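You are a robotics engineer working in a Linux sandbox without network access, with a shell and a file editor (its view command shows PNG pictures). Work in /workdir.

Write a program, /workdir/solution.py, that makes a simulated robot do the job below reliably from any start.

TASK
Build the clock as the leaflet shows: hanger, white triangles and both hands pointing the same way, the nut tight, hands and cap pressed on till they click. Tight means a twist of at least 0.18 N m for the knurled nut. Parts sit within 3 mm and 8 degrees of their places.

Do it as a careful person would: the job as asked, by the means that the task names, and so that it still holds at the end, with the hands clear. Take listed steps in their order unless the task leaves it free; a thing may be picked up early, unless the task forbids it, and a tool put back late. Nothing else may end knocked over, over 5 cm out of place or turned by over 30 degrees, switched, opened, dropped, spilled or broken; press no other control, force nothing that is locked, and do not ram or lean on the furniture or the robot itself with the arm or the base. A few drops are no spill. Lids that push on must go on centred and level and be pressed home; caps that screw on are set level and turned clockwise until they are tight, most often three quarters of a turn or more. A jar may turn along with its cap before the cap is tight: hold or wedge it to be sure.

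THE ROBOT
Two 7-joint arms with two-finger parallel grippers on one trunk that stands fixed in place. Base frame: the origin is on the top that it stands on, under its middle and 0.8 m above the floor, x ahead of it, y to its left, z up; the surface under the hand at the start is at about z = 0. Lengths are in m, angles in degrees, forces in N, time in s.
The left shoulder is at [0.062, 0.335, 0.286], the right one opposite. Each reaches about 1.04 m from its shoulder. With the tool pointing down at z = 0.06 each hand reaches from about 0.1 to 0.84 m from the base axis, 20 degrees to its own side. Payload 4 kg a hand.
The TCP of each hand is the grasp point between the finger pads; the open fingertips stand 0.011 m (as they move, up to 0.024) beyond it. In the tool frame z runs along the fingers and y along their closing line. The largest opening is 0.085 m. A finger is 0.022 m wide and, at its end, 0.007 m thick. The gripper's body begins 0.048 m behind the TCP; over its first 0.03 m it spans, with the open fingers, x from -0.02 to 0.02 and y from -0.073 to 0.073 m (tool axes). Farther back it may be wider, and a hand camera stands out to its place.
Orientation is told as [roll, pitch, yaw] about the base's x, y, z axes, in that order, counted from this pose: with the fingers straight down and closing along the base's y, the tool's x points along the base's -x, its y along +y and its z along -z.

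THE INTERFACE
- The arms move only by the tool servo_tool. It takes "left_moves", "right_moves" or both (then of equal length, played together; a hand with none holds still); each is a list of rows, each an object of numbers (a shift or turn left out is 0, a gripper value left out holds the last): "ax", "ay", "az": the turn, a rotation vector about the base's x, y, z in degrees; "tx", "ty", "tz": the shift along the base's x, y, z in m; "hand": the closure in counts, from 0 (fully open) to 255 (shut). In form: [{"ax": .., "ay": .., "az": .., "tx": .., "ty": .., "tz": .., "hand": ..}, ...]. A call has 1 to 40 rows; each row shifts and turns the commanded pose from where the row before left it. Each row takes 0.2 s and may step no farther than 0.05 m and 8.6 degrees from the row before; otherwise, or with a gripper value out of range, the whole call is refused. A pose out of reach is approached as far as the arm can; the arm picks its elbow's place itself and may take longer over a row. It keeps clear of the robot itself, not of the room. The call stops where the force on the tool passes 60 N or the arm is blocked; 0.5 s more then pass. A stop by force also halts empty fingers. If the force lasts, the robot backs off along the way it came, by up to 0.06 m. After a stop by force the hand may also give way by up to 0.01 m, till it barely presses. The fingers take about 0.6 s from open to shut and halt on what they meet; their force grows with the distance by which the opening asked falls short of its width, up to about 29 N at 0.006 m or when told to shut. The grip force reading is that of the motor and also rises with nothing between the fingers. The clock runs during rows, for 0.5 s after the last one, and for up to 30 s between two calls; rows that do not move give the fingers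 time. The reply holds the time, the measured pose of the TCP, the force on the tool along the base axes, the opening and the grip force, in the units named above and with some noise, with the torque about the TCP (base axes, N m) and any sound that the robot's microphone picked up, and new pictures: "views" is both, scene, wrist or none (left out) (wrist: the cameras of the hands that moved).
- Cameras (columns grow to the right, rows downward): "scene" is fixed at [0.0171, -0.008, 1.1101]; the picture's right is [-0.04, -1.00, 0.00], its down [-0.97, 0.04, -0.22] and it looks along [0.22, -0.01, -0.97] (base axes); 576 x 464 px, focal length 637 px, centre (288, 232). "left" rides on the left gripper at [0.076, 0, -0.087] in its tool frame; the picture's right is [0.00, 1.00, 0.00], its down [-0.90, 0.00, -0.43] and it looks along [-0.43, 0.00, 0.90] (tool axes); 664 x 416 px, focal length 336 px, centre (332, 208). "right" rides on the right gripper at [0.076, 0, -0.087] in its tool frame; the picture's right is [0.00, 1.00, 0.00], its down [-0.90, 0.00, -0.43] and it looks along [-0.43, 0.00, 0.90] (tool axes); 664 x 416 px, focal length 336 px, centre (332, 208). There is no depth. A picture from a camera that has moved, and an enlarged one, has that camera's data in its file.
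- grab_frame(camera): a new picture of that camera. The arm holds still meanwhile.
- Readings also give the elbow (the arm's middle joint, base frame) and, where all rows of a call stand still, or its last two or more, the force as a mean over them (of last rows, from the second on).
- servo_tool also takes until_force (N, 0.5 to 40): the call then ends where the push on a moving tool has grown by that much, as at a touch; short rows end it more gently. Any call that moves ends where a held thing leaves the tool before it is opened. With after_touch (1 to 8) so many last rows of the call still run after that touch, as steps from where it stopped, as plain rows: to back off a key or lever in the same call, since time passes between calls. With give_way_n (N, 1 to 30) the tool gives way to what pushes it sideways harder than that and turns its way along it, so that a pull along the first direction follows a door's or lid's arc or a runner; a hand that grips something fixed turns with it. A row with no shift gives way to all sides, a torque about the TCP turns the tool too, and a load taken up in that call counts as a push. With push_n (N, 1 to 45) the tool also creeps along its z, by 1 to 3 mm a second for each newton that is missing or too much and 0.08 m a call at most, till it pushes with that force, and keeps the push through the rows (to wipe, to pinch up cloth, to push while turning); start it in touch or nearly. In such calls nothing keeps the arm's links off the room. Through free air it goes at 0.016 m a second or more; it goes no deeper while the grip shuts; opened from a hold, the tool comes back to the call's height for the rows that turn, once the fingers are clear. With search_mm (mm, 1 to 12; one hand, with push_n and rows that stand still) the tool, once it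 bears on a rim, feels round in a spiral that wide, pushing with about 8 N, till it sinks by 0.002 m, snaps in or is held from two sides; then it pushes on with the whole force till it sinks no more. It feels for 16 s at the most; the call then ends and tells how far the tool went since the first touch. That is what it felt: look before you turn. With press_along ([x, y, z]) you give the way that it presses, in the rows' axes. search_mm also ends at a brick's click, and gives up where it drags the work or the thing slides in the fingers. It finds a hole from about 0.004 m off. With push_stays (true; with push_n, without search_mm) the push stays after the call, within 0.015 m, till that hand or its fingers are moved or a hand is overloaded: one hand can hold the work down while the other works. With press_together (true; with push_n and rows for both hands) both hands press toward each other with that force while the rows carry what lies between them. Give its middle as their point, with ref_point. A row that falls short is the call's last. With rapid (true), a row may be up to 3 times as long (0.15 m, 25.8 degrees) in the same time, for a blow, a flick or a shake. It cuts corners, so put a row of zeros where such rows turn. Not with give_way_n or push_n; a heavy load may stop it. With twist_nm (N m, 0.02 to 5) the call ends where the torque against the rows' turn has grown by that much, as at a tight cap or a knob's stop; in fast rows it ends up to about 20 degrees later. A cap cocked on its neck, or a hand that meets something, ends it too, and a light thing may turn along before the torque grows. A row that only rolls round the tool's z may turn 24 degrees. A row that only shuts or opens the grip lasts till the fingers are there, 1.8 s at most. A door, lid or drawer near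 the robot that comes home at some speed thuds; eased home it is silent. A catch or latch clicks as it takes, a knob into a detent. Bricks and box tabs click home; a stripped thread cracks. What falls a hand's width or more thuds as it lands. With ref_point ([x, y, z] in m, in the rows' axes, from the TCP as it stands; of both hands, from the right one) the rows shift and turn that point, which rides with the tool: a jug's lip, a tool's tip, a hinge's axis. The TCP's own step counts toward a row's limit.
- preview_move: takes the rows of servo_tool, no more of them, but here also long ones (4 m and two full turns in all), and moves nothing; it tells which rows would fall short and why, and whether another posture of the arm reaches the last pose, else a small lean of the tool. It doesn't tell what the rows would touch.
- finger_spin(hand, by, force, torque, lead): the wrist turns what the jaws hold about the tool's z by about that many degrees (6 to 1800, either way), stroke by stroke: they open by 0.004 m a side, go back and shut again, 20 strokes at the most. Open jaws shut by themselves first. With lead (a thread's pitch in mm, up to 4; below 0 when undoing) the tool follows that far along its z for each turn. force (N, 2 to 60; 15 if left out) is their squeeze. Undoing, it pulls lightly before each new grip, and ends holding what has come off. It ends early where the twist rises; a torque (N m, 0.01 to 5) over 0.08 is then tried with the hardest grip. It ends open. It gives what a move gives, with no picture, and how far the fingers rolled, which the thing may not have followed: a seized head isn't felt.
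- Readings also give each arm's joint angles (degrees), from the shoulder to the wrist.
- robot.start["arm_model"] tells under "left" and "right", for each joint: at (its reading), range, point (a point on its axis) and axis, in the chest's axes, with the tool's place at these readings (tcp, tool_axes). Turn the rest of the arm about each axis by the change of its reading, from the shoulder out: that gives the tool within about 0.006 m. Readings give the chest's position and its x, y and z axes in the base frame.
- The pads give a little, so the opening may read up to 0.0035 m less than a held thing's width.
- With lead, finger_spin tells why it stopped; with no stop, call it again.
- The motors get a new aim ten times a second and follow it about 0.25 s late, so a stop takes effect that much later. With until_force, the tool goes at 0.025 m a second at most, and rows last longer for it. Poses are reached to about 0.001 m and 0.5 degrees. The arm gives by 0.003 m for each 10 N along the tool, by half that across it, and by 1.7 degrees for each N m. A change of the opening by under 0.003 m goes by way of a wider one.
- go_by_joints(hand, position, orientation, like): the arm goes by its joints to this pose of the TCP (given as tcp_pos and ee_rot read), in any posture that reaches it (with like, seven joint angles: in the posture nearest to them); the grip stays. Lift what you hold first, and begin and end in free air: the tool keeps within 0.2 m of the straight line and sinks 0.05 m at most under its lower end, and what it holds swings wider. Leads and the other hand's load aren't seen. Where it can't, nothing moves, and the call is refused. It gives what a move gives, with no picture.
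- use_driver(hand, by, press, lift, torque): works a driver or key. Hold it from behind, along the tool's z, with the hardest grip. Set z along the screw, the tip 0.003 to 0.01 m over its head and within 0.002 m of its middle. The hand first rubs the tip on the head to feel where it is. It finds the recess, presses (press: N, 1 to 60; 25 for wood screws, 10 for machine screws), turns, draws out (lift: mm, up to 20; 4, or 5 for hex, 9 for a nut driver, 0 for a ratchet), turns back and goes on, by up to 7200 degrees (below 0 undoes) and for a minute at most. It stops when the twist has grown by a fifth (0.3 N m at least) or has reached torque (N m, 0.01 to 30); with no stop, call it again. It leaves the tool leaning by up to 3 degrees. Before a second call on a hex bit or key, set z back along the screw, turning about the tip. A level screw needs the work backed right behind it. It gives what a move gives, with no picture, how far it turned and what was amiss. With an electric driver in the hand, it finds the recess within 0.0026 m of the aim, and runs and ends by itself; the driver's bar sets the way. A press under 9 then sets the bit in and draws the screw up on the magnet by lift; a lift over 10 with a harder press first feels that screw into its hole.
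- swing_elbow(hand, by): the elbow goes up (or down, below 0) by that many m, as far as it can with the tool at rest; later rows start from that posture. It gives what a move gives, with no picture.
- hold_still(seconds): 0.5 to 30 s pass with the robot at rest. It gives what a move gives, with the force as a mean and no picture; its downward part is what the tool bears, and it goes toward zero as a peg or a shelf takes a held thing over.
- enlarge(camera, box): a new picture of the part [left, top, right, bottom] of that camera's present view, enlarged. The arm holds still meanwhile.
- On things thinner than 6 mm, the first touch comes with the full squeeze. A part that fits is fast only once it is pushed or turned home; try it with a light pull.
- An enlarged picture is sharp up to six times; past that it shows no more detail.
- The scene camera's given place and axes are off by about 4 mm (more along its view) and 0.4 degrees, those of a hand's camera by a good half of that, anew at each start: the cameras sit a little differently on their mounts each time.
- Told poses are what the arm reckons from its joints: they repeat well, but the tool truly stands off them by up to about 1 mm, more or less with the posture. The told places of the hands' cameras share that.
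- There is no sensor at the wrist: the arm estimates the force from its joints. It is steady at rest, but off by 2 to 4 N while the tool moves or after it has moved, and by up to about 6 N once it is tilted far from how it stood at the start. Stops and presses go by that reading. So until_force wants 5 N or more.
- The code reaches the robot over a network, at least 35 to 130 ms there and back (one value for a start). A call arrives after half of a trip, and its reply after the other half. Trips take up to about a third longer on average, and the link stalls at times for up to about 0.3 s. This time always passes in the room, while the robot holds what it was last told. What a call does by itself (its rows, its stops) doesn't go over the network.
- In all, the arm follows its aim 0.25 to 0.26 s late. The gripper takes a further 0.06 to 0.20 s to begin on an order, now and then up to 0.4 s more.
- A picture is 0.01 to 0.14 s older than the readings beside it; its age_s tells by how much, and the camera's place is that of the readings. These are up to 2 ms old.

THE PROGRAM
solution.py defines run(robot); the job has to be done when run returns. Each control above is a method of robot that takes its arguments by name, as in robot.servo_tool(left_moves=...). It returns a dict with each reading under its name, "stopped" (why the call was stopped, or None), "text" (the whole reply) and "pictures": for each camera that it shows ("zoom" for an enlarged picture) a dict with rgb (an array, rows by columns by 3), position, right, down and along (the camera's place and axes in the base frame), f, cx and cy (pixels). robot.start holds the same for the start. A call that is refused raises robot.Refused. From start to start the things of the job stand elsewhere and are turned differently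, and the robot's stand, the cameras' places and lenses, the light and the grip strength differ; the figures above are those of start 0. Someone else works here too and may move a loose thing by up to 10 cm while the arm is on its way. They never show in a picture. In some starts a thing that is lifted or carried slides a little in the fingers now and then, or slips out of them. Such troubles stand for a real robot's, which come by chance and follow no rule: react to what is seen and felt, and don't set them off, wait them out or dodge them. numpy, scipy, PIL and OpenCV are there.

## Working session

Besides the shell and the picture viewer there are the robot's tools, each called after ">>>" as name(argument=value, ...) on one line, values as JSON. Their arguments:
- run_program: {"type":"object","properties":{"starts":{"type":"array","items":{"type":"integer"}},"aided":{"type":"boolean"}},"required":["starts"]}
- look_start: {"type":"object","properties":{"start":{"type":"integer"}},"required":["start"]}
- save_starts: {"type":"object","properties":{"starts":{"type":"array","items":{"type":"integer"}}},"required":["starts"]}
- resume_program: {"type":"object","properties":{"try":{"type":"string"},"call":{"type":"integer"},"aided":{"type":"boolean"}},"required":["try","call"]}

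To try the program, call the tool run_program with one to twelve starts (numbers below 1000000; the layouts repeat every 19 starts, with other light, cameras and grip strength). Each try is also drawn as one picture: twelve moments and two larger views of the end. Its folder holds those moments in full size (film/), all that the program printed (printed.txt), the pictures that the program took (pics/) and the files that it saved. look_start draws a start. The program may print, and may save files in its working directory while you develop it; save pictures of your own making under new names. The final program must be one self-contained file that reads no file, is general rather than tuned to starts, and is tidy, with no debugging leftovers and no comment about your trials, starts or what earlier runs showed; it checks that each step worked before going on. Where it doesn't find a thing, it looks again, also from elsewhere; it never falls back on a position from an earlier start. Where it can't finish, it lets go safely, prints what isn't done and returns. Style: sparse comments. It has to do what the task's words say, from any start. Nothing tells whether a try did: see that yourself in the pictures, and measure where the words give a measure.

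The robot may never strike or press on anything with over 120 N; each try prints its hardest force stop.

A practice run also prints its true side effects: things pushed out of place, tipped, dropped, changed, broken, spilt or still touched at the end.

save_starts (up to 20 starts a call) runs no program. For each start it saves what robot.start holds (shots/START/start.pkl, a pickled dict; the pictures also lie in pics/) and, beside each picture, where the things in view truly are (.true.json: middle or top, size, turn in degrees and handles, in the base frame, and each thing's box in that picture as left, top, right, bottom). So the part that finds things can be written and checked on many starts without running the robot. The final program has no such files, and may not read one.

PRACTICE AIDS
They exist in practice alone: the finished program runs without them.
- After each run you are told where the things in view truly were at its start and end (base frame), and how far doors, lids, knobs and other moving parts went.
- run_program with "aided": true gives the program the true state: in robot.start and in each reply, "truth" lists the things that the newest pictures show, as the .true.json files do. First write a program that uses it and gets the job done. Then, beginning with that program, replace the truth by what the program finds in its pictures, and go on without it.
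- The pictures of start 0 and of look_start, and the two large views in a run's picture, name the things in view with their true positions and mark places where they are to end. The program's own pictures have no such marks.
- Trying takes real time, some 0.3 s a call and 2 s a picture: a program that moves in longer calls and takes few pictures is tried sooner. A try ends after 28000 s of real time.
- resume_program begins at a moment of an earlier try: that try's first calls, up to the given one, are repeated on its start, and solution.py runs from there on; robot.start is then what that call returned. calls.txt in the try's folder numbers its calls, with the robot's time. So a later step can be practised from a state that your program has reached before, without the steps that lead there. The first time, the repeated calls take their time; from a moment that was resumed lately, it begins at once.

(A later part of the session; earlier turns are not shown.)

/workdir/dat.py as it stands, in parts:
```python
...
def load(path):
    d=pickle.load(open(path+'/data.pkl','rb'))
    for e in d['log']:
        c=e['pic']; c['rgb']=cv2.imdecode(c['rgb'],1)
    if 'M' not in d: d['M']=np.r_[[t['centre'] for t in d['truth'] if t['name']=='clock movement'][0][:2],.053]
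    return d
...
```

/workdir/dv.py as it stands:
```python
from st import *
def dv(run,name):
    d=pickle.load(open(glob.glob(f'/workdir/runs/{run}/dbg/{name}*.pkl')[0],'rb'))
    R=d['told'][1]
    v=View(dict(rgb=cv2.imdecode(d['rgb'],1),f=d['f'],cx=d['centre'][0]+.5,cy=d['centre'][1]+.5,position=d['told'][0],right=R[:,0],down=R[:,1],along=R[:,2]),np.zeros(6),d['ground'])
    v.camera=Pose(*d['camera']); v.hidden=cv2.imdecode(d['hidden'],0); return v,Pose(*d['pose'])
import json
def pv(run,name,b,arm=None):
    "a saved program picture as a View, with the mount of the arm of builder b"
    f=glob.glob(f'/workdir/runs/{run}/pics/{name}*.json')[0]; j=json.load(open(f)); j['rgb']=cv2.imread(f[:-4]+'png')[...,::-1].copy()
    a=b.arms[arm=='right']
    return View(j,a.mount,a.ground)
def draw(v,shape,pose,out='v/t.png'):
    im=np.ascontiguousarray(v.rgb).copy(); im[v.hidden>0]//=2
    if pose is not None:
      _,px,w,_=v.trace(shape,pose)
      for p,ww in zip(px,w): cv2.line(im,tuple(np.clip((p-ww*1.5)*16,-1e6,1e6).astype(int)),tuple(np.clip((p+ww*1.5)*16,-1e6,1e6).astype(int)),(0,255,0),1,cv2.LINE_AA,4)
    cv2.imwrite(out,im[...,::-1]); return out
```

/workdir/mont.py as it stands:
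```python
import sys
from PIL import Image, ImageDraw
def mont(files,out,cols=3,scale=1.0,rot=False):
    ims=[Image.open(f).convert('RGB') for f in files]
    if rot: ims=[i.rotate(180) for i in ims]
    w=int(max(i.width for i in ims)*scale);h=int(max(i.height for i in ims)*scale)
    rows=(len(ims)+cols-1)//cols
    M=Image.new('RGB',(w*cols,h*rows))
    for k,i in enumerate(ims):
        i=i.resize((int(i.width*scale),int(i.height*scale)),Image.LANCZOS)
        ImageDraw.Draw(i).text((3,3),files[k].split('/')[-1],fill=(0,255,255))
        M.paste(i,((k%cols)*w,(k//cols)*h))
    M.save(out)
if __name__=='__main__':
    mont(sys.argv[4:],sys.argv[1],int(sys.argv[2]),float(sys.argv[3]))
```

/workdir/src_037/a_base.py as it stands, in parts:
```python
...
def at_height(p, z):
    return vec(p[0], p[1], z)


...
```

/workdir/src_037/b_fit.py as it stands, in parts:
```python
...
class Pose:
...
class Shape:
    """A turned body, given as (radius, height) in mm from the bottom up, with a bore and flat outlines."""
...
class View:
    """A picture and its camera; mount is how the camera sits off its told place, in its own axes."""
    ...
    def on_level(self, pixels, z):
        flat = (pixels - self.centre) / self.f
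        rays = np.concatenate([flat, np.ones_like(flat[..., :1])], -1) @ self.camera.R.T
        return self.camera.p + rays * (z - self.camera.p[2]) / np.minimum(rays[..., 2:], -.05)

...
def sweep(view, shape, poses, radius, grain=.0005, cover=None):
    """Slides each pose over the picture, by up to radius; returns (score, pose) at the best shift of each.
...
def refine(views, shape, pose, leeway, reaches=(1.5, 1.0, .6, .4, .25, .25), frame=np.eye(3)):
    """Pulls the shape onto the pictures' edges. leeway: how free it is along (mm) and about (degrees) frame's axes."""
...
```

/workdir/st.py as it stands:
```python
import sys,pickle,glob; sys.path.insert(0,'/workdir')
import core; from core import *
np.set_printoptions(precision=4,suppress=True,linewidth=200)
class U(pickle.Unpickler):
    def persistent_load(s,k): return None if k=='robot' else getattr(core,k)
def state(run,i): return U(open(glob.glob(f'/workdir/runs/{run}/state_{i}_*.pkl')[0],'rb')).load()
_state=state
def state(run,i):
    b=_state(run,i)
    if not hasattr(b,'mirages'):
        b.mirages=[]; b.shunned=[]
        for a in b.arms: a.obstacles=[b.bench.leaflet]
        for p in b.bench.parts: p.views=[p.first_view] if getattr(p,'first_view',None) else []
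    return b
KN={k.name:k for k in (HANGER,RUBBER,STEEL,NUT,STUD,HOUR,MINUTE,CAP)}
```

```bash
cd /workdir; cat runs/03[1-6]_*/log.txt | grep -o -E "\[('[^']*',? ?)+\]" | tr -d '[]' | tr ',' '\n' | sed 's/^ *//' | sort | uniq -c | sort -rn | head; cat > t_caph.py <<'EOF'
from dv import *
def pv0(run,name):
    f=glob.glob(f'/workdir/runs/{run}/pics/{name}*.json')[0]; j=json.load(open(f)); j['rgb']=cv2.imread(f[:-4]+'png')[...,::-1].copy()
    return View(j,np.zeros(6),None)
for run,names,xy in (('037_start160',(654,671,675),(.336,-.161)),('037_start161',(673,690),None),('037_start162',(578,595),None),('037_start171',(844,860),None)):
    for n in names:
        v=pv0(run,str(n))
        c=v.on_level(np.array(v.hidden.shape[::-1])/2,.104)
        out=[]
        for h in np.arange(0,.0041,.0005):
            hub=Shape([(7.35,0),(7.5,9.5),(7.2,10),(6.5,10.001+h*1000),(6.5,18+h*1000),(5.2,19.6+h*1000),(3,20.6+h*1000),(0,21+h*1000)],rims=[(7.35,0),(7.35,10),(6.5,10+h*1000),(6.5,15.1+h*1000),(6.5,18+h*1000)])
            p=sweep(v,hub,[Pose(at_height(c,.088))],.006,.0003)[0][1]
            f=refine([v],hub,p,(1,1,2,.3,.3,0),(1,.8,.6,.4,.25,.25))
            out.append(f.support)
        print(run,n,np.round(out,2))
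EOF
python t_caph.py
```

```text
    231 'snap'
     34 'fingers rolled: 360.0\nstrokes: 3'
     28 'fingers rolled: 900.0\nstrokes: 6'
     23 'fingers rolled: 2.0\nstrokes: 2\nstopped: the twist at the wrist rose to the torque asked for'
     22 'left hand out of reach
     15 'fingers rolled: 1.0\nstrokes: 2\nstopped: the twist at the wrist rose to the torque asked for'
     12 'fingers rolled: 1030.0\nstrokes: 6'
     10 'fingers rolled: 90.0\nstrokes: 2'
      9 'fingers rolled: 920.0\nstrokes: 6'
      8 approached as far as the arm can: row 1 (row 1: the arm would meet the other arm; short by 0.038 m and 0.0 degrees)'
037_start160 654 [0.72 0.7  0.8  0.9  0.83 0.81 0.88 0.83 0.71]
037_start160 671 [0.73 0.71 0.78 0.88 0.83 0.79 0.86 0.83 0.69]
037_start160 675 [0.71 0.78 0.82 0.8  0.81 0.83 0.76 0.68 0.68]
037_start161 673 [0.91 0.82 0.84 0.85 0.79 0.7  0.63 0.6  0.56]
037_start161 690 [0.89 0.8  0.86 0.87 0.8  0.72 0.71 0.63 0.49]
037_start162 578 [0.92 0.93 0.83 0.89 0.87 0.81 0.66 0.34 0.39]
037_start162 595 [0.91 0.85 0.85 0.89 0.78 0.62 0.63 0.44 0.47]
037_start171 844 [0.68 0.67 0.73 0.77 0.74 0.63 0.58 0.57 0.52]
037_start171 860 [0.68 0.68 0.75 0.75 0.67 0.62 0.59 0.58 0.55]
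```

View /workdir/runs/037_start159/film.png

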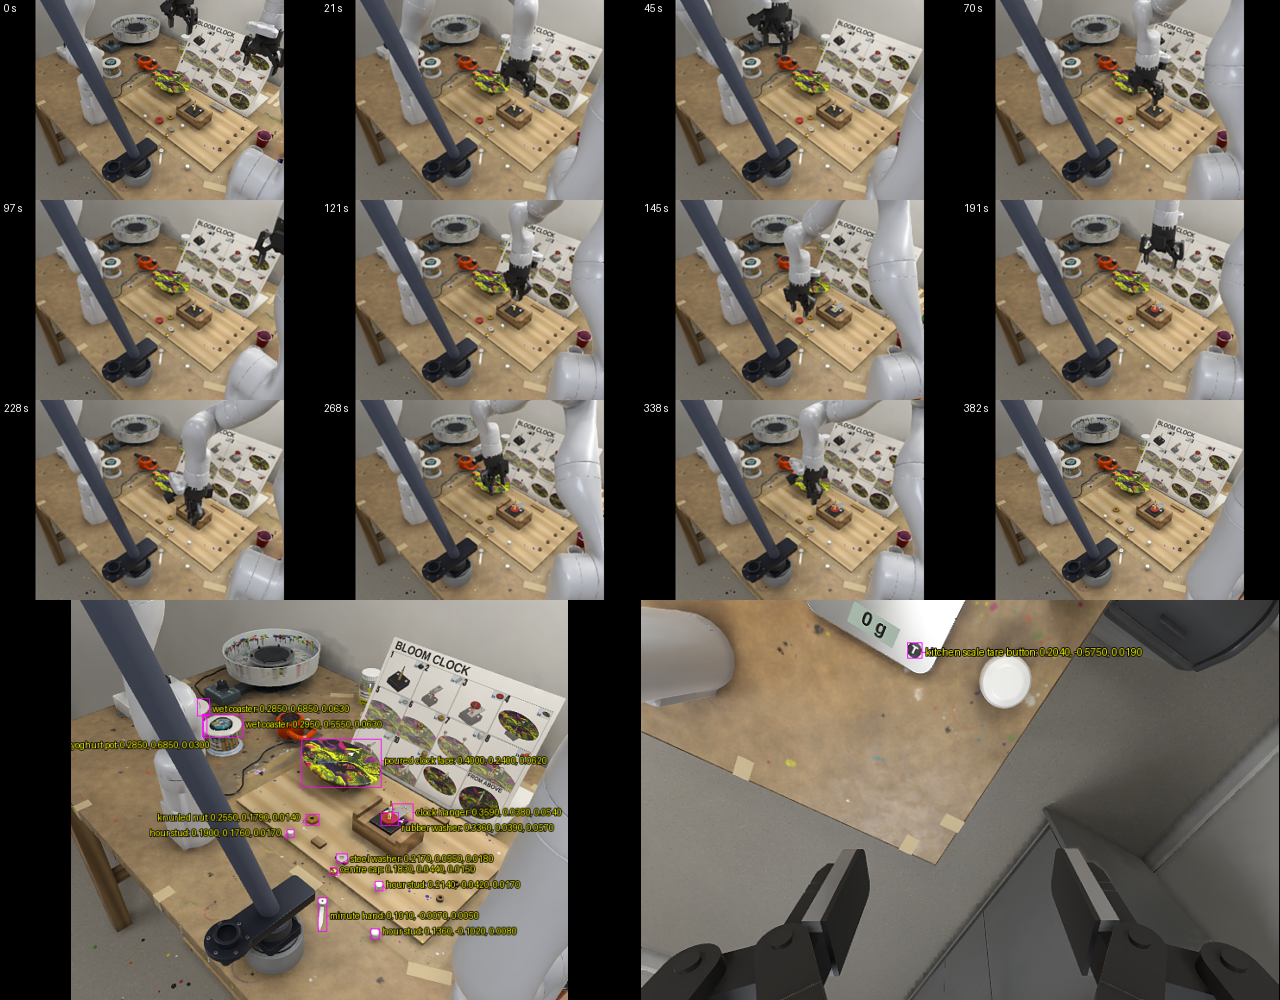

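```bash
cd /workdir; cp final_037.py solution.py; cat src/d_bench.py; ls runs/037_start159/pics | grep png | tail -40 | tr '\n' ' '; cat runs/037_start159/printed.txt
```

```text
# ---------------------------------------------------------------- what stands on the bench

@dataclass
class Solid:
    """A box, or if round an upright oval cylinder."""
    pose: Pose
    half: np.ndarray
    round: bool = False

    def distance(self, points):
        local = np.abs(self.pose.local(points))
        over = local - self.half
        if self.round:
            k, slope = (np.hypot(*(local[:, :2] / self.half[:2] ** n).T) + 1e-9 for n in (1, 2))
            over = np.c_[k * (k - 1) / slope, over[:, 2]]
        return np.linalg.norm(np.maximum(over, 0), axis=1) + np.minimum(over.max(1), 0)

    def screens(self, eye, points):
        """For each point, whether the solid stands between it and an eye."""
        start = self.pose.local(eye) / self.half
        ways = self.pose.local(points) / self.half - start + 1e-12
        one, other = (-1 - start) / ways, (1 - start) / ways
        near, far = np.minimum(one, other).max(1).clip(min=0), np.maximum(one, other).min(1).clip(max=1)
        closest = np.clip(-ways[:, :2] @ start[:2] / np.sum(ways[:, :2] ** 2, 1), near, far)
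        inside = np.hypot(*(start[:2] + closest[:, None] * ways[:, :2]).T) < 1
        return (near < far) & (inside | (not self.round))


def block(frame, x, y, half_x, half_y, bottom, top, round=False):
    return Solid(frame @ Pose(vec(x, y, (bottom + top) / 2)), vec(half_x, half_y, (top - bottom) / 2), round)


def distance(solids, points):
    return np.min([s.distance(points) for s in solids] + [np.ones(len(points))], 0)


def screened(solids, eye, points):
    return np.any([s.screens(eye, points) for s in solids], 0)


BASE = Pose(np.zeros(3))
TABLE = block(BASE, 0, 0, 2, 2, -1, 0)
MAST = [block(BASE, 0, 0, .053, .053, 0, .09, True), block(BASE, -.01, 0, .087, .036, .075, .11),
        block(BASE, .012, 0, .035, .035, 0, 1.2, True)]
BODY = MAST + [block(BASE, .06, y, .066, .066, 0, .6, True) for y in (-.33, .33)]


@dataclass(eq=False)
class Part:
    kind: Kind
    pose: Pose
    support: float = 1.0
    placed: bool = False
    views: list = field(default_factory=list)

    middle = property(lambda self: self.pose(self.kind.middle))
    points = property(lambda self: self.pose(self.kind.points))
    top = property(lambda self: self.points[self.points[:, 2] > self.middle[2] - .001])
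    trust = property(lambda self: self.support + self.placed + (.1 if self.views[1:] else -.15 * self.pose.leans))

    def solids(self):
        kind, spare = self.kind, .001 if self.placed else .003
        r = kind.width / 2 + spare
        solids = [block(self.pose, 0, 0, r, r, 0, kind.height, True)]
        if kind.length:
            half_width = .012 if kind is HANGER else .006
            solids.append(block(self.pose, kind.length / 2, 0, kind.length / 2, half_width, 0, .002))
        return solids


class Clutter:
    """Cups, pots and tools beside the board: space is free where some picture shows bare table behind it."""
    CORNER, CELL, SIZE = vec(.14, -.6, .004), .006, (76, 200, 16)

    def __init__(self):
        self.seen, self.free = np.zeros((2, *self.SIZE), bool)
        self.room = np.ones(self.SIZE, np.float32)

    def carve(self, view, board):
        cells = self.CORNER + self.CELL * np.moveaxis(np.indices(self.SIZE), 0, -1).reshape(-1, 3)
        bare = cv2.morphologyEx(view.colours['table'].astype(np.uint8), cv2.MORPH_OPEN, np.ones((3, 3), np.uint8))
        bare = cv2.morphologyEx(bare, cv2.MORPH_CLOSE, cv2.getStructuringElement(cv2.MORPH_ELLIPSE, (19, 19)))
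        pixels = view.project(cells)
        x, y, _ = board.pose.local(cells).T
        shown = view.shows(pixels) & (board.distance(cells * (1, 1, 0)) > .004) & ((x < 0) | (np.abs(y) > .24))
        u, v = pixels[shown].astype(int).T
        self.seen.flat[shown] = True
        self.free.flat[np.flatnonzero(shown)[bare[v, u] > 0]] = True
        solid = np.logical_and.accumulate(self.seen & ~self.free, 2)
        self.room = (ndimage.distance_transform_edt(~solid) * self.CELL).astype(np.float32)

    def distance(self, points):
        cells = (points - self.CORNER) / self.CELL
        inside = np.clip(cells, 0, np.array(self.SIZE) - 1)
        return self.room[tuple(np.round(inside).astype(int).T)] + self.CELL * np.linalg.norm(cells - inside, axis=1)


class Bench:
    """The kit's board and all that is known to lie about; frame is the foot of the movement's shaft."""

    def __init__(self, frame):
        self.frame = frame
        self.face = frame @ Pose(vec(.065, .2, FACE_BOTTOM))
        self.clutter = Clutter()
        self.parts = [Part(kind, frame @ Pose(vec(x, y, BLOCK_TOP), turn(Z, 90)))
                      for kind, x, y in ((HANGER, .118, -.058), (RUBBER, -.118, .08), (STEEL, -.118, .015))]

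    board = property(lambda self: block(self.frame, 0, .05, .155, .26, -.01, BOARD_TOP))
    leaflet = property(lambda self: block(self.frame @ Pose(vec(.16, .06, 0), turn(Y, 23)), .08, 0, .08, .22, 0, .295))

    def seat(self, z):
        return self.frame @ Pose(z * Z)

    def floors(self):
        """Surfaces whose height is known well, so that fingertips may come close."""
        return [TABLE, self.board] + [block(self.frame, *b, 0, BLOCK_TOP) for b in (
            (.118, -.035, .007, .03), (-.118, .08, .012, .014), (-.118, .015, .007, .013))]

    def fixtures(self, face=None):
        f, face = self.frame, face or self.face
        return [block(f, 0, 0, .041, .063, 0, MOVEMENT_TOP), block(f, 0, 0, .004, .004, 0, .103, True),
                *(block(f, .0235, y, .0045, .0015, 0, .057) for y in (-.014, .014)),
                *(block(f, 0, y, .041, .006, 0, FACE_BOTTOM) for y in (-.057, .057)),
                *(block(f, x, -.175, .008, .008, 0, .019, True) for x in (-.06, -.01, .04, .09)),
                block(f, .065, .2, .028, .048, 0, FACE_BOTTOM), block(face, 0, 0, .072, .105, 0, .006, True)]

    def walls(self, face=None):
        """All that stands firm, with the parts that are in their places."""
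        stacked = [s for part in self.parts if part.placed for s in part.solids()]
        return [*self.fixtures(face), *stacked, self.leaflet, *BODY]

    def things(self, but=None, face=None):
        loose = [part for part in self.parts if part is not but and not part.placed]
        return self.walls(face) + [s for part in loose for s in part.solids()]

    def sees(self, eye, part):
        """The share of a part's upper side that nothing firm hides from an eye."""
        return 1 - screened(self.walls(), eye, part.top + .003 * unit(eye - part.middle)).mean()

    def lay(self, eye, kind, pose):
        """The nearest pose on the line of sight at which the part bears on something, or None."""
        points, ray = pose(kind.points), unit(pose(kind.middle) - eye)
        low = points[points[:, 2].argmin()]
        feet = low[None] if pose.leans else pose(kind.middle + np.outer((0, kind.length / 2), X))
        feet[:, 2] = low[2]
        firm = [(s.pose.p[2] + s.half[2], s) for s in self.floors() + self.walls() if s.pose.tilt < 1]
        for z, solid in sorted(firm, key=lambda level: abs(level[0] - low[2])):
            shift = ray * (z - low[2]) / ray[2]
            higher = [s for top, s in firm if top > z + .001 and s.half[0] > .005]
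            if solid.distance(feet + shift).min() < .003 and distance(higher, points + shift).min() > -.003:
                return Pose(pose.p + shift, pose.R)

    def on_shaft(self, p):
        return norm((p - self.frame.p)[:2]) < .008

    def loose(self, kind):
        return [part for part in self.parts if part.kind is kind and not part.placed]

    def could_lie_at(self, p):
        x, y, _ = self.frame.local(p)
        return -.04 < p[0] and abs(p[1]) < .52 and x < (.175 if abs(y - .06) < .21 else .24)

    def could_rest(self, part):
        """Whether a part seen at this pose would lie on something, and not inside it."""
        points = part.points
        if part.kind.thin:
            points = points[points[:, 2] > points[:, 2].mean() - .001]
        room = distance(self.floors() + self.things(part), points).min()
        return distance(self.floors() + self.fixtures() + MAST, part.middle[None])[0] > -.0045 and room < .006

    def free_spots(self, size):
        """Level places with room round them, clear of the face both before and after it is fitted."""
        spots = self.frame(np.array([(x, y, BOARD_TOP) for x in np.arange(-.12, .121, .02)
                                     for y in np.arange(-.18, .281, .02)]))
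        solids = self.things() + self.floors()[2:] + [block(pose, 0, 0, .085, .118, -.1, .1, True)
                                                      for pose in (self.seat(0), self.face)]
        room = distance(solids, spots + .005 * Z)
        return [(spot, r) for spot, r in zip(spots, room) if r > size]


# ---------------------------------------------------------------- choosing a grip

@dataclass
class Grasp:
    arm: Arm
    pose: Pose
    width: float
    opening: float
    direct: bool
    strikes: int
    cost: float

    def back(self, by):
        return self.pose.p - by * self.pose.R[:, 2]

    @property
    def hover(self):
        return self.back(float(np.clip((.115 - self.pose.p[2]) / -self.pose.R[2, 2], .09, .18)))


def effort(arm, p, R):
    """The cost of bringing an arm to a pose, and the joint angles there."""
    options = [(strain + np.abs(q - arm.q)[:6].max() / 200 + abs(q[6] - arm.q[6]) / 500, q)
               for strain, q in arm.postures(p, R)]
    return min(options, key=lambda o: o[0], default=(math.inf, None))


def crowding(bench, solids, pose, opening, spared):
    """The cost of having the hand at a pose: infinite if it would touch a known thing, high if near the clutter."""
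    points, room = gripper(opening)
    points, spare = pose(points), 1
    for solid in solids:
        spare = min(spare, (solid.distance(points) - room).min())
        if spare < -.002:
            return math.inf
    if (distance(bench.floors(), points) - room).min() < 0:
        return math.inf
    away = np.linalg.norm(points - spared, axis=1) > .022
    clutter = (bench.clutter.distance(points) - room)[away].min()
    tightness = np.interp(spare, (-.002, -.0002, 0, .002, .01), (16, 9, 2.2, .8, 0))
    return tightness + 6 * np.clip(1 - clutter / .012, 0, 1.5)


def ways_to_take(part, moves):
    """Grips as cost, directness, the spot between the pads, the tool's axes and the part's width between them.
    A direct grip runs along the part's axis, fit for assembly; any other is for moving it.
    moves: how often it has been moved already."""
    kind, pose, hub = part.kind, part.pose, part.kind in (HOUR, MINUTE)
    centres = [pose(vec(x, 0, np.mean(kind.grip))) for x in ((.004, .023, .042) if kind is HANGER else (0,))]
    for spin in np.arange(0, 360, 180 if kind is HANGER else 11.25).tolist():
        risks = hub * ((spin % 45 != 22.5) + (not 90 < spin < 270))  # off the hub's flats, blade behind the fingers
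        leans = range(-165, 181, 15) if spin % 22.5 == 0 or pose.tilt > 10 else ()
        for lean, roll in [(a, b) for a in (0, 9, -9) for b in (0, 5, -5)] + [(a, 0) for a in leans if a]:
            R = pose.R @ tool(spin, lean) @ turn(X, roll)
            slant, askew, direct = angle(-R[:, 2], Z), abs(R[2, 1]), abs(lean) < 10 and risks < 2
            cost = slant / 60 + 3 * askew + abs(roll) / 8 + abs(math.sin(math.radians(spin))) * bool(kind.length)
            detour = 4 + 2 * moves + max(abs(lean) - 60, 0) / 20 + abs(lean) / 100
            if slant <= 71 and askew < (.8 if abs(lean) < 10 else .3):
                if direct:
                    yield cost + 1.3 * risks + abs(lean) / (4 if kind is STUD else 12), True, centres[0], R, kind.width
                for centre in centres[direct:]:
                    yield cost + detour, False, centre, R, kind.width
    lying = pose.yaw if kind.length else heading(pose.axis)
    for centre, yaw, lean in product(centres, range(0, 360, 15), range(0, 71, 10)):
        R = tool(lying + yaw, lean)
        x, y, _ = ((part.points - centre) @ R).T
        low, high = y[np.abs(x) < .012].min(), y[np.abs(x) < .012].max()
        if (width := high - low) < kind.width + .006:
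            yield 12 + 2 * moves + lean / 40 + 200 * width, False, centre + (low + high) / 2 * R[:, 1], R, width


def plan_grasp(bench, arms, part, goal=None, shunned=(), face=None, present=None, moves=0):
    """The best way to take a part. present: a grasp that a hand already stands ready for."""
    kind = part.kind
    solids = sorted((s.distance(part.middle[None])[0], i, s) for i, s in enumerate(bench.things(part, face)))
    solids = [s for far, _, s in solids if far < (.36 if s.pose.p[2] > .04 else .14)]
    failures = {arm: [g.pose for g in shunned if g.arm is arm and norm(g.pose.p - part.middle) < .07] for arm in arms}
    best = None
    for cost, direct, centre, R, width in sorted(ways_to_take(part, moves), key=lambda way: way[0]):
        cost += .6 * (present is not None and norm(turn_between(present.pose.R, R)) > 4)
        if best and cost > best.cost:
            continue
        strikes = {arm: sum(norm(turn_between(R, bad.R)) < 25 and norm(bad.local(centre)[:2]) < .016
                            for bad in failures[arm]) for arm in arms}
        able = [arm for arm in arms if strikes[arm] < 2 and arm.postures(centre - .02 * R[:, 2], R)]
        if direct and goal and kind.length:
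            able = [arm for arm in able if arm.postures(goal.p + .03 * Z, goal.R @ part.pose.R.T @ R)]
        grip = able and fit_fingers(bench, solids, kind, centre, R, width, direct)
        if not grip:
            continue
        extra, pose, opening = grip
        for arm in able:
            grasp = Grasp(arm, pose, width, opening, direct, strikes[arm], cost + extra + len(failures[arm]) / 2)
            hidden = [1 - bench.sees(p + R @ arm.bracket.p, part) for p in (grasp.hover, grasp.back(.035))]
            grasp.cost += effort(arm, grasp.hover, R)[0] + .4 * arm.parked + max(-.8 * arm.side * centre[1], 0)
            grasp.cost += 1.5 * sum(hidden)
            if grasp.cost < (best.cost if best else math.inf):
                best = grasp
    return best


def fit_fingers(bench, solids, kind, centre, R, width, direct):
    """Where on the pads the part should lie so that the hand clears everything: cost, the tool's pose, opening."""
    way_out = distance(solids, np.linspace(centre, centre - .07 * R[:, 2], 8))
    if not bench.on_shaft(centre) and way_out.min() < min(kind.width / 2, .007, way_out[0] - .001):
        return None
    deepest = np.mean(kind.grip) - kind.tips if direct or kind.thin else .005
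    shallowest = deepest - min(.0039, kind.grip[1] - kind.tips - .0011) if direct or kind.thin else .0015
    floors, best = bench.floors(), None
    for extra, spare in ((0, .013), (.7, .007)):
        opening = round(width + spare, 3)
        corners = np.array([(x, side * (gap / 2 + y), tip_length(gap)) for x in np.linspace(-.011, .011, 9)
                            for side in (1, -1) for y in (0, .007) for gap in (width, opening)])
        for x in (0, .003, -.003, .006, -.006) + (.0085, -.0085) * (not direct):
            if best and best[0] < extra + abs(x) * 130:
                continue
            poses = [(h, Pose(centre - R @ vec(x, 0, tip_length(width) - h), R))
                     for h in np.linspace(deepest, shallowest, 5)]
            poses = [(h, pose) for h, pose in poses if distance(floors, pose(corners)).min() > .0007]
            for h, pose in poses[::2] if direct else poses[:1]:
                crowded = crowding(bench, solids, pose, opening, centre)
                cost = extra + abs(x) * 130 + (deepest - h) * (900 if kind is STEEL else 250) + crowded
                if cost < (best[0] if best else math.inf):
                    best = cost, pose, opening
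                if crowded < 3:
                    break
    return best


def plan_set_down(bench, arm, kind, held, tried):
    """The tool's pose for letting go of a part on a free spot, as near to upright as the hand can turn it."""
    opening = round(arm.gap + .008, 3)
    points = gripper(opening)[0]
    stable = (0, 47, 90) if kind is STUD else (0, 90)
    ways = []
    for lean in np.arange(-44, 68, .5):
        R = tool(0, lean)
        tilt = angle(R @ held.axis, Z)
        foot, hand = (held(kind.points) @ R[2]).min(), ((points @ R[2]) - gripper(opening)[1]).min()
        drop = max(0, foot - hand)
        touchy = 6 if kind is STUD and tilt < 20 else 1
        cost = tilt / 45 + touchy * (min(abs(tilt - s) for s in stable) / 10 + drop / .004)
        ways.append((cost, lean, tilt, min(foot, hand)))
    _, lean, tilt, low = min(ways)
    options = []
    for spot, room in bench.free_spots(.02):
        for yaw in range(0, 360, 30):
            R = tool(yaw, lean)
            p = at_height(spot - R @ held(kind.middle), spot[2] - low)
            cost = norm(p - arm.p) * 3 + 40 * max(0, .05 - room) + angle(R[:, 0], arm.R[:, 0]) / 200
            options.append((cost + sum(norm(p - q) < .04 for q in tried), p, R))
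    solids, best = bench.things(), (math.inf, None)
    for cost, p, R in sorted(options, key=lambda o: o[0]):
        if cost > best[0]:
            break
        part = Pose(p, R)(held(kind.points))
        on_board = bench.board.distance(part * (1, 1, 0) + (BOARD_TOP - .008) * Z).max() < -.005
        if on_board and distance(solids + bench.floors()[2:], part).min() > .008 and arm.postures(p, R):
            cost += effort(arm, p + .1 * Z, R)[0] + crowding(bench, solids, Pose(p + .001 * Z, R), opening, p)
            if kind is STUD and 20 < tilt < 110:  # it will be taken again from the side of its head
                slanted = tool(heading(R @ held.axis), 47)
                again = Pose(part.mean(0) - .03 * slanted[:, 2] + .003 * Z, slanted)
                strain = effort(arm, again(-.1 * Z), slanted)[0] + crowding(bench, solids, again, .027, p)
                cost += min(strain, 8)
            best = min(best, (cost, Pose(p, R)), key=lambda b: b[0])
    return best[1]

099_zoom.png 102_zoom.png 103_zoom.png 118_zoom.png 122_zoom.png 127_zoom.png 131_zoom.png 135_zoom.png 138_zoom.png 139_zoom.png 153_zoom.png 158_right.png 163_right.png 167_zoom.png 172_zoom.png 176_zoom.png 179_zoom.png 184_zoom.png 196_zoom.png 200_zoom.png 211_zoom.png 216_zoom.png 221_zoom.png 226_zoom.png 230_zoom.png 235_zoom.png 239_zoom.png 244_zoom.png 249_zoom.png 253_zoom.png 257_zoom.png 263_zoom.png 267_zoom.png 271_zoom.png 276_zoom.png 280_zoom.png 283_zoom.png 287_zoom.png 297_zoom.png 301_zoom.png done: finding the parts
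done: hanger
done: rubber washer
the stud lies where no hand can take it; not done: clearing round the movement, face, steel washer, knurled nut, tightening the nut, squaring the face, stud 1, stud 2, stud 3, stud 4, hour hand, minute hand, cap, last check
```

```bash
cd /workdir; python mont.py v/m.png 5 0.42 $(for n in 158 163 167 172 176 179 184 196 200 211 216 221 226 230 235 239 244 249 253 257 263 267 271 276 280 283 287 297 301; do ls runs/037_start159/pics/${n}_*.png; done); sed -n '130,260p' runs/037_start159/calls.txt | awk '{printf "%s:%s:%s ", $1,$2,substr($4,1,3)}'
```

```text
130:175.6:ser 131:175.6:enl 132:176.8:ser 133:176.9:pre 134:182.9:ser 135:182.9:gra 136:183.8:ser 137:183.9:pre 138:190.8:ser 139:190.9:gra 140:193.7:ser 141:193.8:pre 142:199.2:ser 143:199.2:enl 144:201.2:ser 145:201.3:pre 146:202.4:ser 147:202.5:enl 148:204.2:ser 149:206.1:ser 150:207.1:ser 151:207.1:enl 152:208.3:ser 153:209.6:ser 154:209.7:enl 155:210.3:pre 156:213.3:ser 157:213.3:pre 158:213.4:enl 159:215.0:ser 160:216.5:ser 161:217.7:ser 162:218.6:ser 163:220.1:ser 164:221.4:ser 165:222.7:ser 166:227.8:ser 167:227.9:pre 168:230.8:ser 169:230.9:enl 170:236.3:ser 171:236.3:pre 172:237.4:ser 173:237.5:enl 174:239.0:ser 175:240.9:ser 176:241.9:ser 177:243.2:ser 178:244.6:ser 179:245.7:ser 180:247.5:ser 181:247.6:pre 182:251.1:ser 183:251.2:enl 184:253.0:ser 185:253.1:pre 186:254.2:ser 187:254.2:enl 188:255.8:ser 189:260.0:ser 190:260.1:pre 191:263.0:ser 192:263.0:enl 193:268.0:ser 194:268.1:pre 195:270.2:ser 196:270.3:enl 197:271.9:ser 198:272.0:pre 199:276.4:ser 200:276.4:enl 201:280.9:ser 202:281.0:pre 203:283.6:ser 204:283.6:enl 205:285.4:ser 206:285.4:pre 207:286.6:ser 208:286.6:enl 209:288.2:ser 210:291.9:ser 211:291.9:pre 212:295.1:ser 213:295.1:enl 214:296.7:ser 215:296.8:pre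 216:301.1:ser 217:301.2:enl 218:305.7:ser 219:305.8:pre 220:308.5:ser 221:308.5:enl 222:310.4:ser 223:310.4:pre 224:311.6:ser 225:311.6:enl 226:313.2:ser 227:316.6:ser 228:316.6:pre 229:319.1:ser 230:319.2:enl 231:320.9:ser 232:321.0:pre 233:325.9:ser 234:326.0:enl 235:330.4:ser 236:330.5:pre 237:335.4:ser 238:335.5:enl 239:337.6:ser 240:337.6:pre 241:338.8:ser 242:338.8:enl 243:340.3:ser 244:342.2:ser 245:343.8:ser 246:343.9:enl 247:345.1:ser 248:346.4:ser 249:346.5:enl 250:347.0:pre 251:349.7:ser 252:349.8:pre 253:349.8:enl 254:351.4:ser 255:353.0:ser 256:354.5:ser 257:355.7:ser 258:357.0:ser 259:360.5:ser 260:360.5:pre 
```

View /workdir/v/m.png

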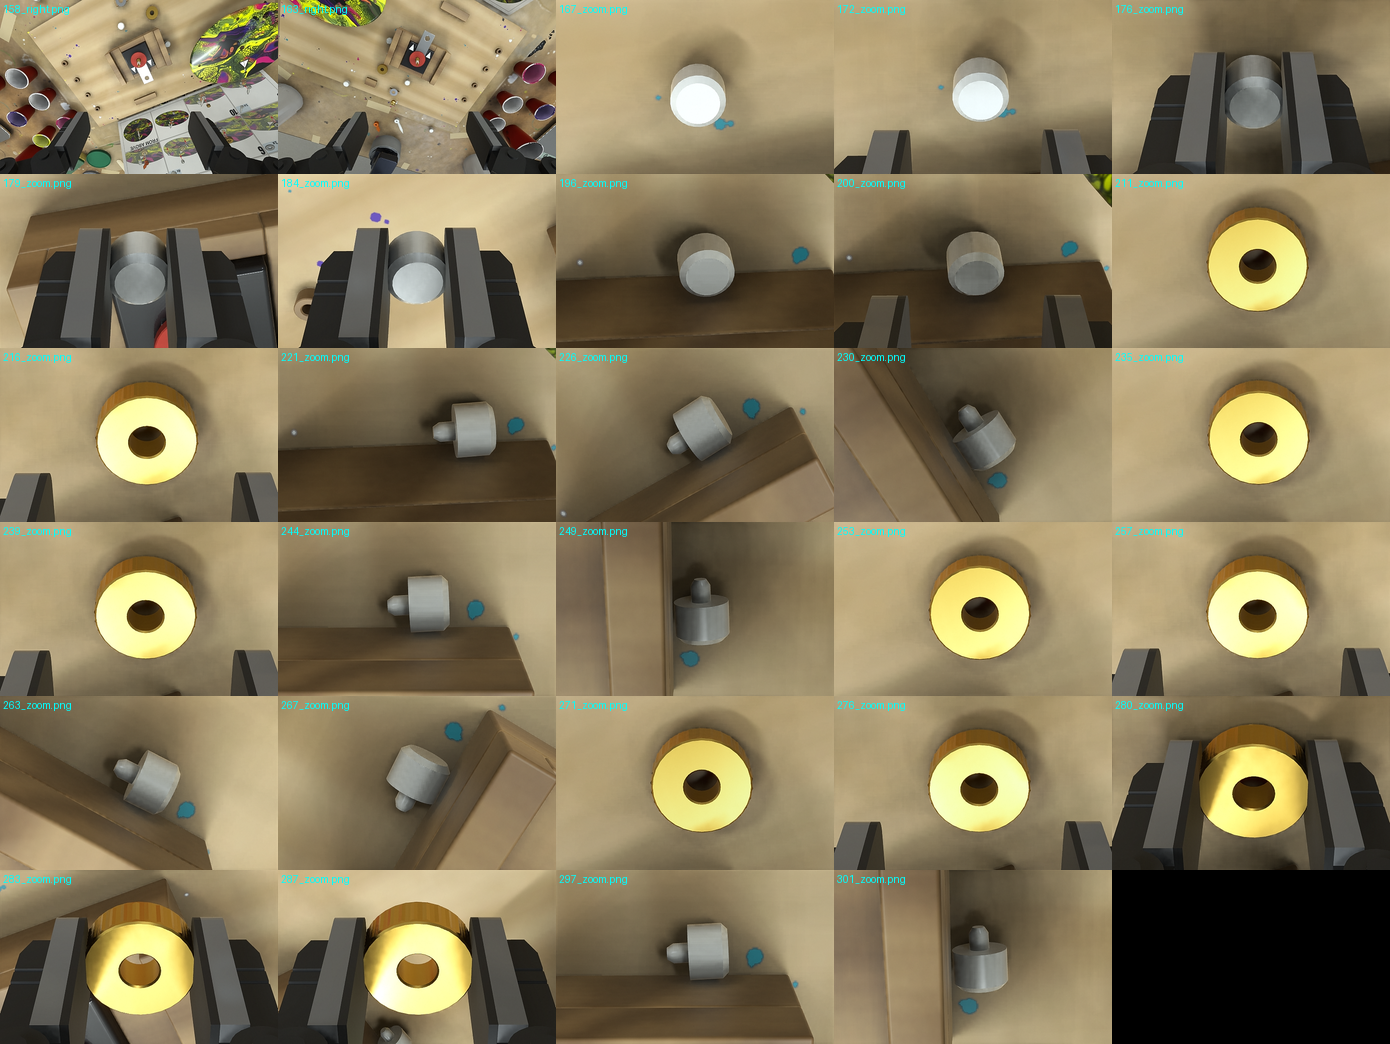

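View /workdir/runs/037_start158/film.png

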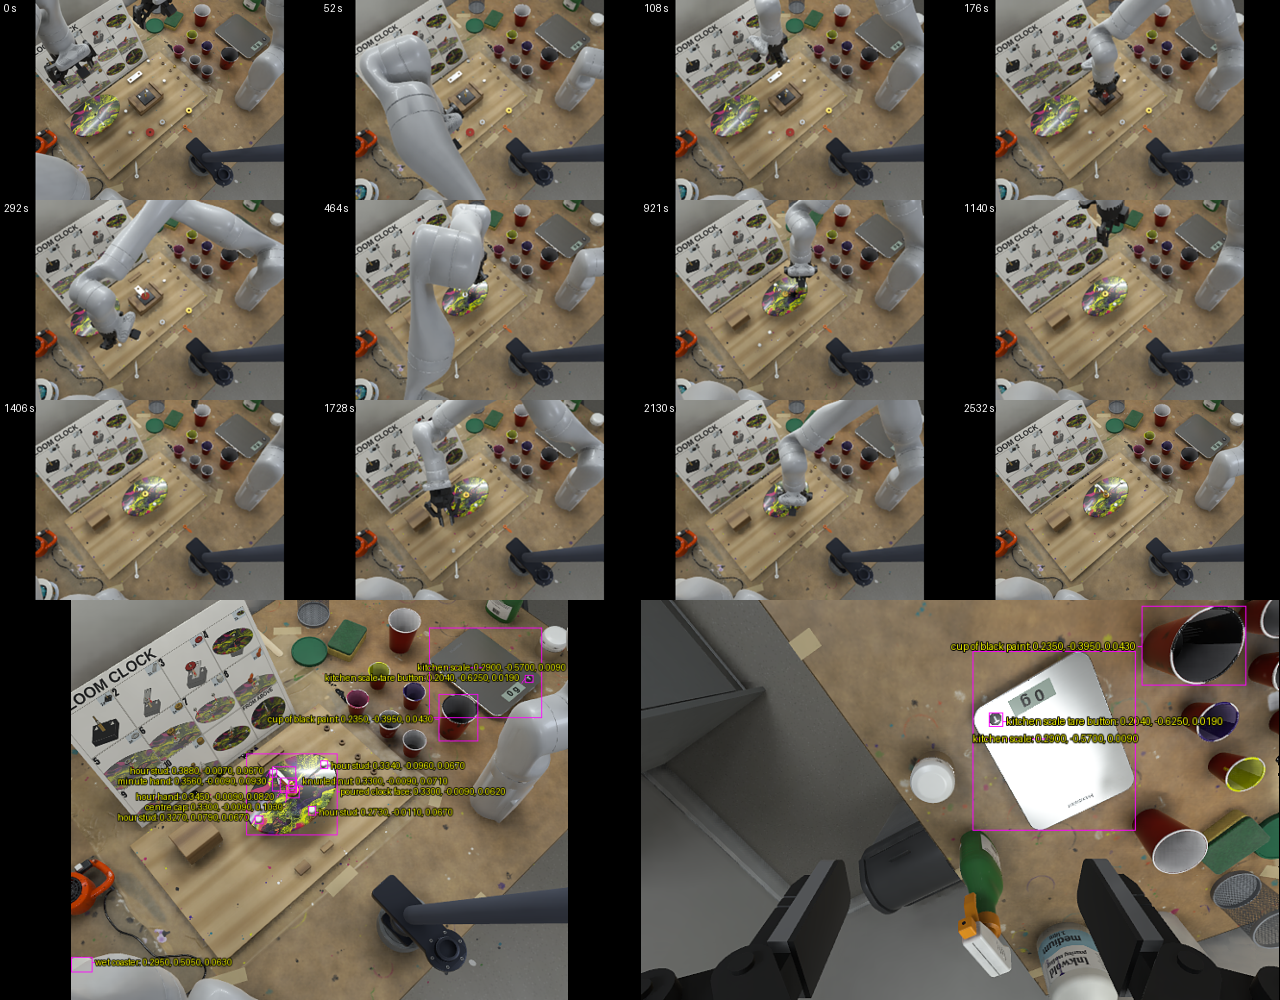

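```bash
cd /workdir; cat runs/037_start158/printed.txt; ls runs/037_start158/pics/*.png | wc -l; python - <<'EOF'
import glob,sys
from mont import mont
fs=sorted(glob.glob('runs/037_start158/pics/*.png'),key=lambda f:int(f.split('/')[-1].split('_')[0]))
print(len(fs))
mont(fs[20:420:4],'v/m.png',10,.22)
EOF
```

```text
done: finding the parts
done: hanger
done: rubber washer
done: clearing round the movement
done: face
done: steel washer
done: knurled nut
the nut is tight at about 0.3 N m
done: tightening the nut
done: squaring the face
done: stud 1
done: stud 2
done: stud 3
done: stud 4
done: hour hand
done: minute hand
done: cap
done: last check
560
560
```

View /workdir/v/m.png

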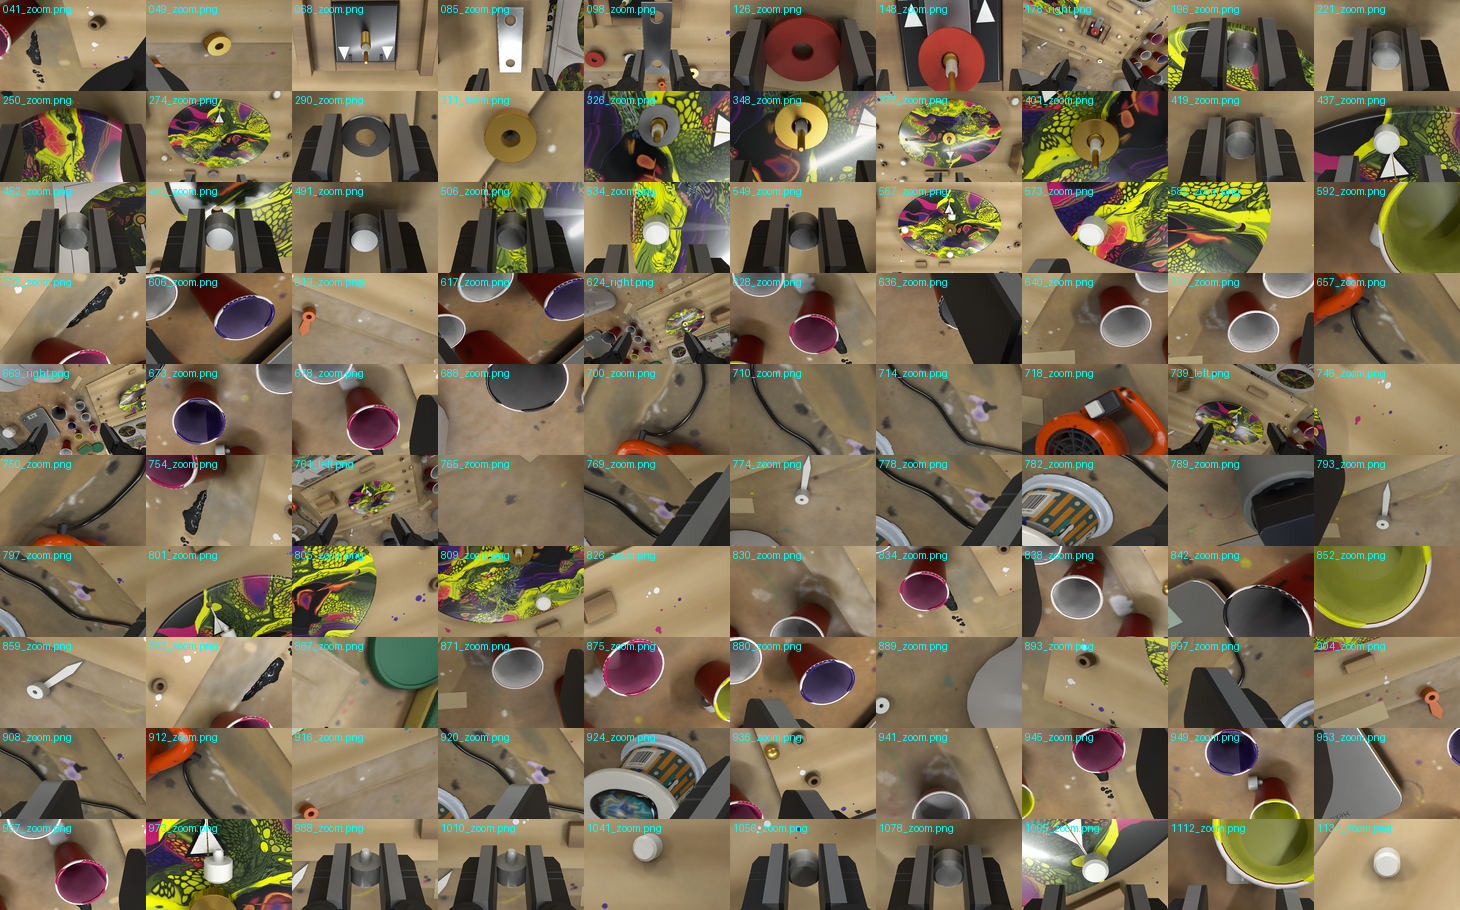

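```bash
cd /workdir; python - <<'EOF'
import glob,sys
from mont import mont
fs=sorted(glob.glob('runs/037_start158/pics/*.png'),key=lambda f:int(f.split('/')[-1].split('_')[0]))
fs=[f for f in fs if 405<=int(f.split('/')[-1].split('_')[0])<=584]
print(len(fs))
mont(fs,'v/m.png',7,.31)
EOF
awk '$2>780 && $2<1110 {printf "%s:%s:%s ", $1,$2,substr($4,1,3)}' runs/037_start158/calls.txt
```

```text
44
346:780.8:ser 347:781.8:ser 348:815.4:fin 349:828.2:fin 350:829.8:ser 351:831.1:ser 352:832.3:ser 353:832.5:enl 354:832.7:enl 355:832.9:pre 356:841.6:ser 357:846.6:ser 358:846.8:pre 359:851.4:ser 360:851.5:enl 361:853.6:ser 362:853.8:pre 363:856.4:ser 364:856.5:enl 365:858.8:ser 366:858.9:pre 367:860.1:ser 368:860.3:enl 369:861.9:ser 370:863.8:ser 371:865.0:ser 372:865.2:enl 373:866.5:ser 374:867.9:ser 375:868.0:enl 376:868.4:pre 377:870.6:ser 378:870.8:enl 379:871.0:enl 380:872.2:ser 381:873.5:ser 382:874.5:ser 383:875.5:ser 384:882.2:ser 385:883.2:ser 386:884.4:ser 387:885.6:ser 388:886.7:ser 389:886.8:enl 390:888.4:ser 391:888.6:pre 392:895.4:ser 393:895.5:enl 394:897.5:ser 395:897.6:pre 396:898.8:ser 397:899.0:enl 398:900.7:ser 399:902.5:ser 400:903.9:ser 401:904.0:enl 402:905.5:ser 403:906.9:ser 404:907.1:enl 405:907.5:pre 406:910.1:ser 407:910.3:enl 408:910.4:enl 409:911.7:ser 410:913.0:ser 411:914.0:ser 412:915.0:ser 413:920.8:ser 414:924.0:ser 415:924.1:enl 416:925.2:ser 417:926.3:ser 418:927.3:ser 419:932.1:ser 420:935.1:ser 421:935.2:enl 422:936.3:ser 423:937.4:ser 424:938.4:ser 425:945.0:ser 426:946.0:ser 427:947.3:ser 428:948.5:ser 429:949.6:ser 430:949.7:enl 431:951.2:ser 432:951.4:pre 433:954.4:ser 434:954.5:enl 435:956.4:ser 436:956.7:pre 437:957.9:ser 438:958.0:enl 439:959.6:ser 440:961.7:ser 441:962.9:ser 442:963.0:enl 443:964.3:ser 444:965.8:ser 445:965.9:enl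 446:966.2:pre 447:968.8:ser 448:969.0:enl 449:969.2:enl 450:970.5:ser 451:971.7:ser 452:972.7:ser 453:973.8:ser 454:977.4:ser 455:980.2:ser 456:980.3:enl 457:981.4:ser 458:982.4:ser 459:983.5:ser 460:988.8:ser 461:991.8:ser 462:991.9:enl 463:993.0:ser 464:994.0:ser 465:995.1:ser 466:1000.0:ser 467:1003.0:ser 468:1003.1:enl 469:1004.2:ser 470:1005.2:ser 471:1006.3:ser 472:1011.9:ser 473:1014.9:ser 474:1015.0:enl 475:1016.1:ser 476:1017.2:ser 477:1018.2:ser 478:1024.8:ser 479:1025.9:ser 480:1027.1:ser 481:1028.3:ser 482:1029.3:ser 483:1029.5:enl 484:1031.0:ser 485:1031.1:pre 486:1033.8:ser 487:1033.9:enl 488:1035.7:ser 489:1035.8:pre 490:1037.0:ser 491:1037.2:enl 492:1038.9:ser 493:1040.9:ser 494:1042.1:ser 495:1042.3:enl 496:1043.8:ser 497:1045.2:ser 498:1045.3:enl 499:1045.7:pre 500:1048.1:ser 501:1048.3:enl 502:1048.5:enl 503:1049.8:ser 504:1051.0:ser 505:1052.0:ser 506:1053.1:ser 507:1059.7:ser 508:1060.9:ser 509:1062.2:ser 510:1063.4:ser 511:1064.5:ser 512:1064.6:enl 513:1066.1:ser 514:1066.3:pre 515:1069.7:ser 516:1069.8:enl 517:1070.1:pre 518:1072.1:ser 519:1072.3:enl 520:1072.5:enl 521:1072.7:enl 522:1073.0:enl 523:1073.2:pre 524:1075.8:ser 525:1076.0:enl 526:1076.2:enl 527:1076.5:pre 528:1080.1:ser 529:1080.2:enl 530:1080.4:enl 531:1081.3:ser 532:1081.5:pre 533:1087.4:ser 534:1087.5:gra 535:1087.8:enl 536:1088.6:enl 537:1091.6:ser 538:1091.7:pre 539:1096.4:ser 540:1096.5:enl 541:1098.0:ser 542:1098.2:pre 543:1101.6:ser 544:1101.7:enl 545:1103.5:ser 546:1103.6:pre 547:1108.0:ser 548:1108.2:gra 549:1108.5:enl 550:1109.3:enl 
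```

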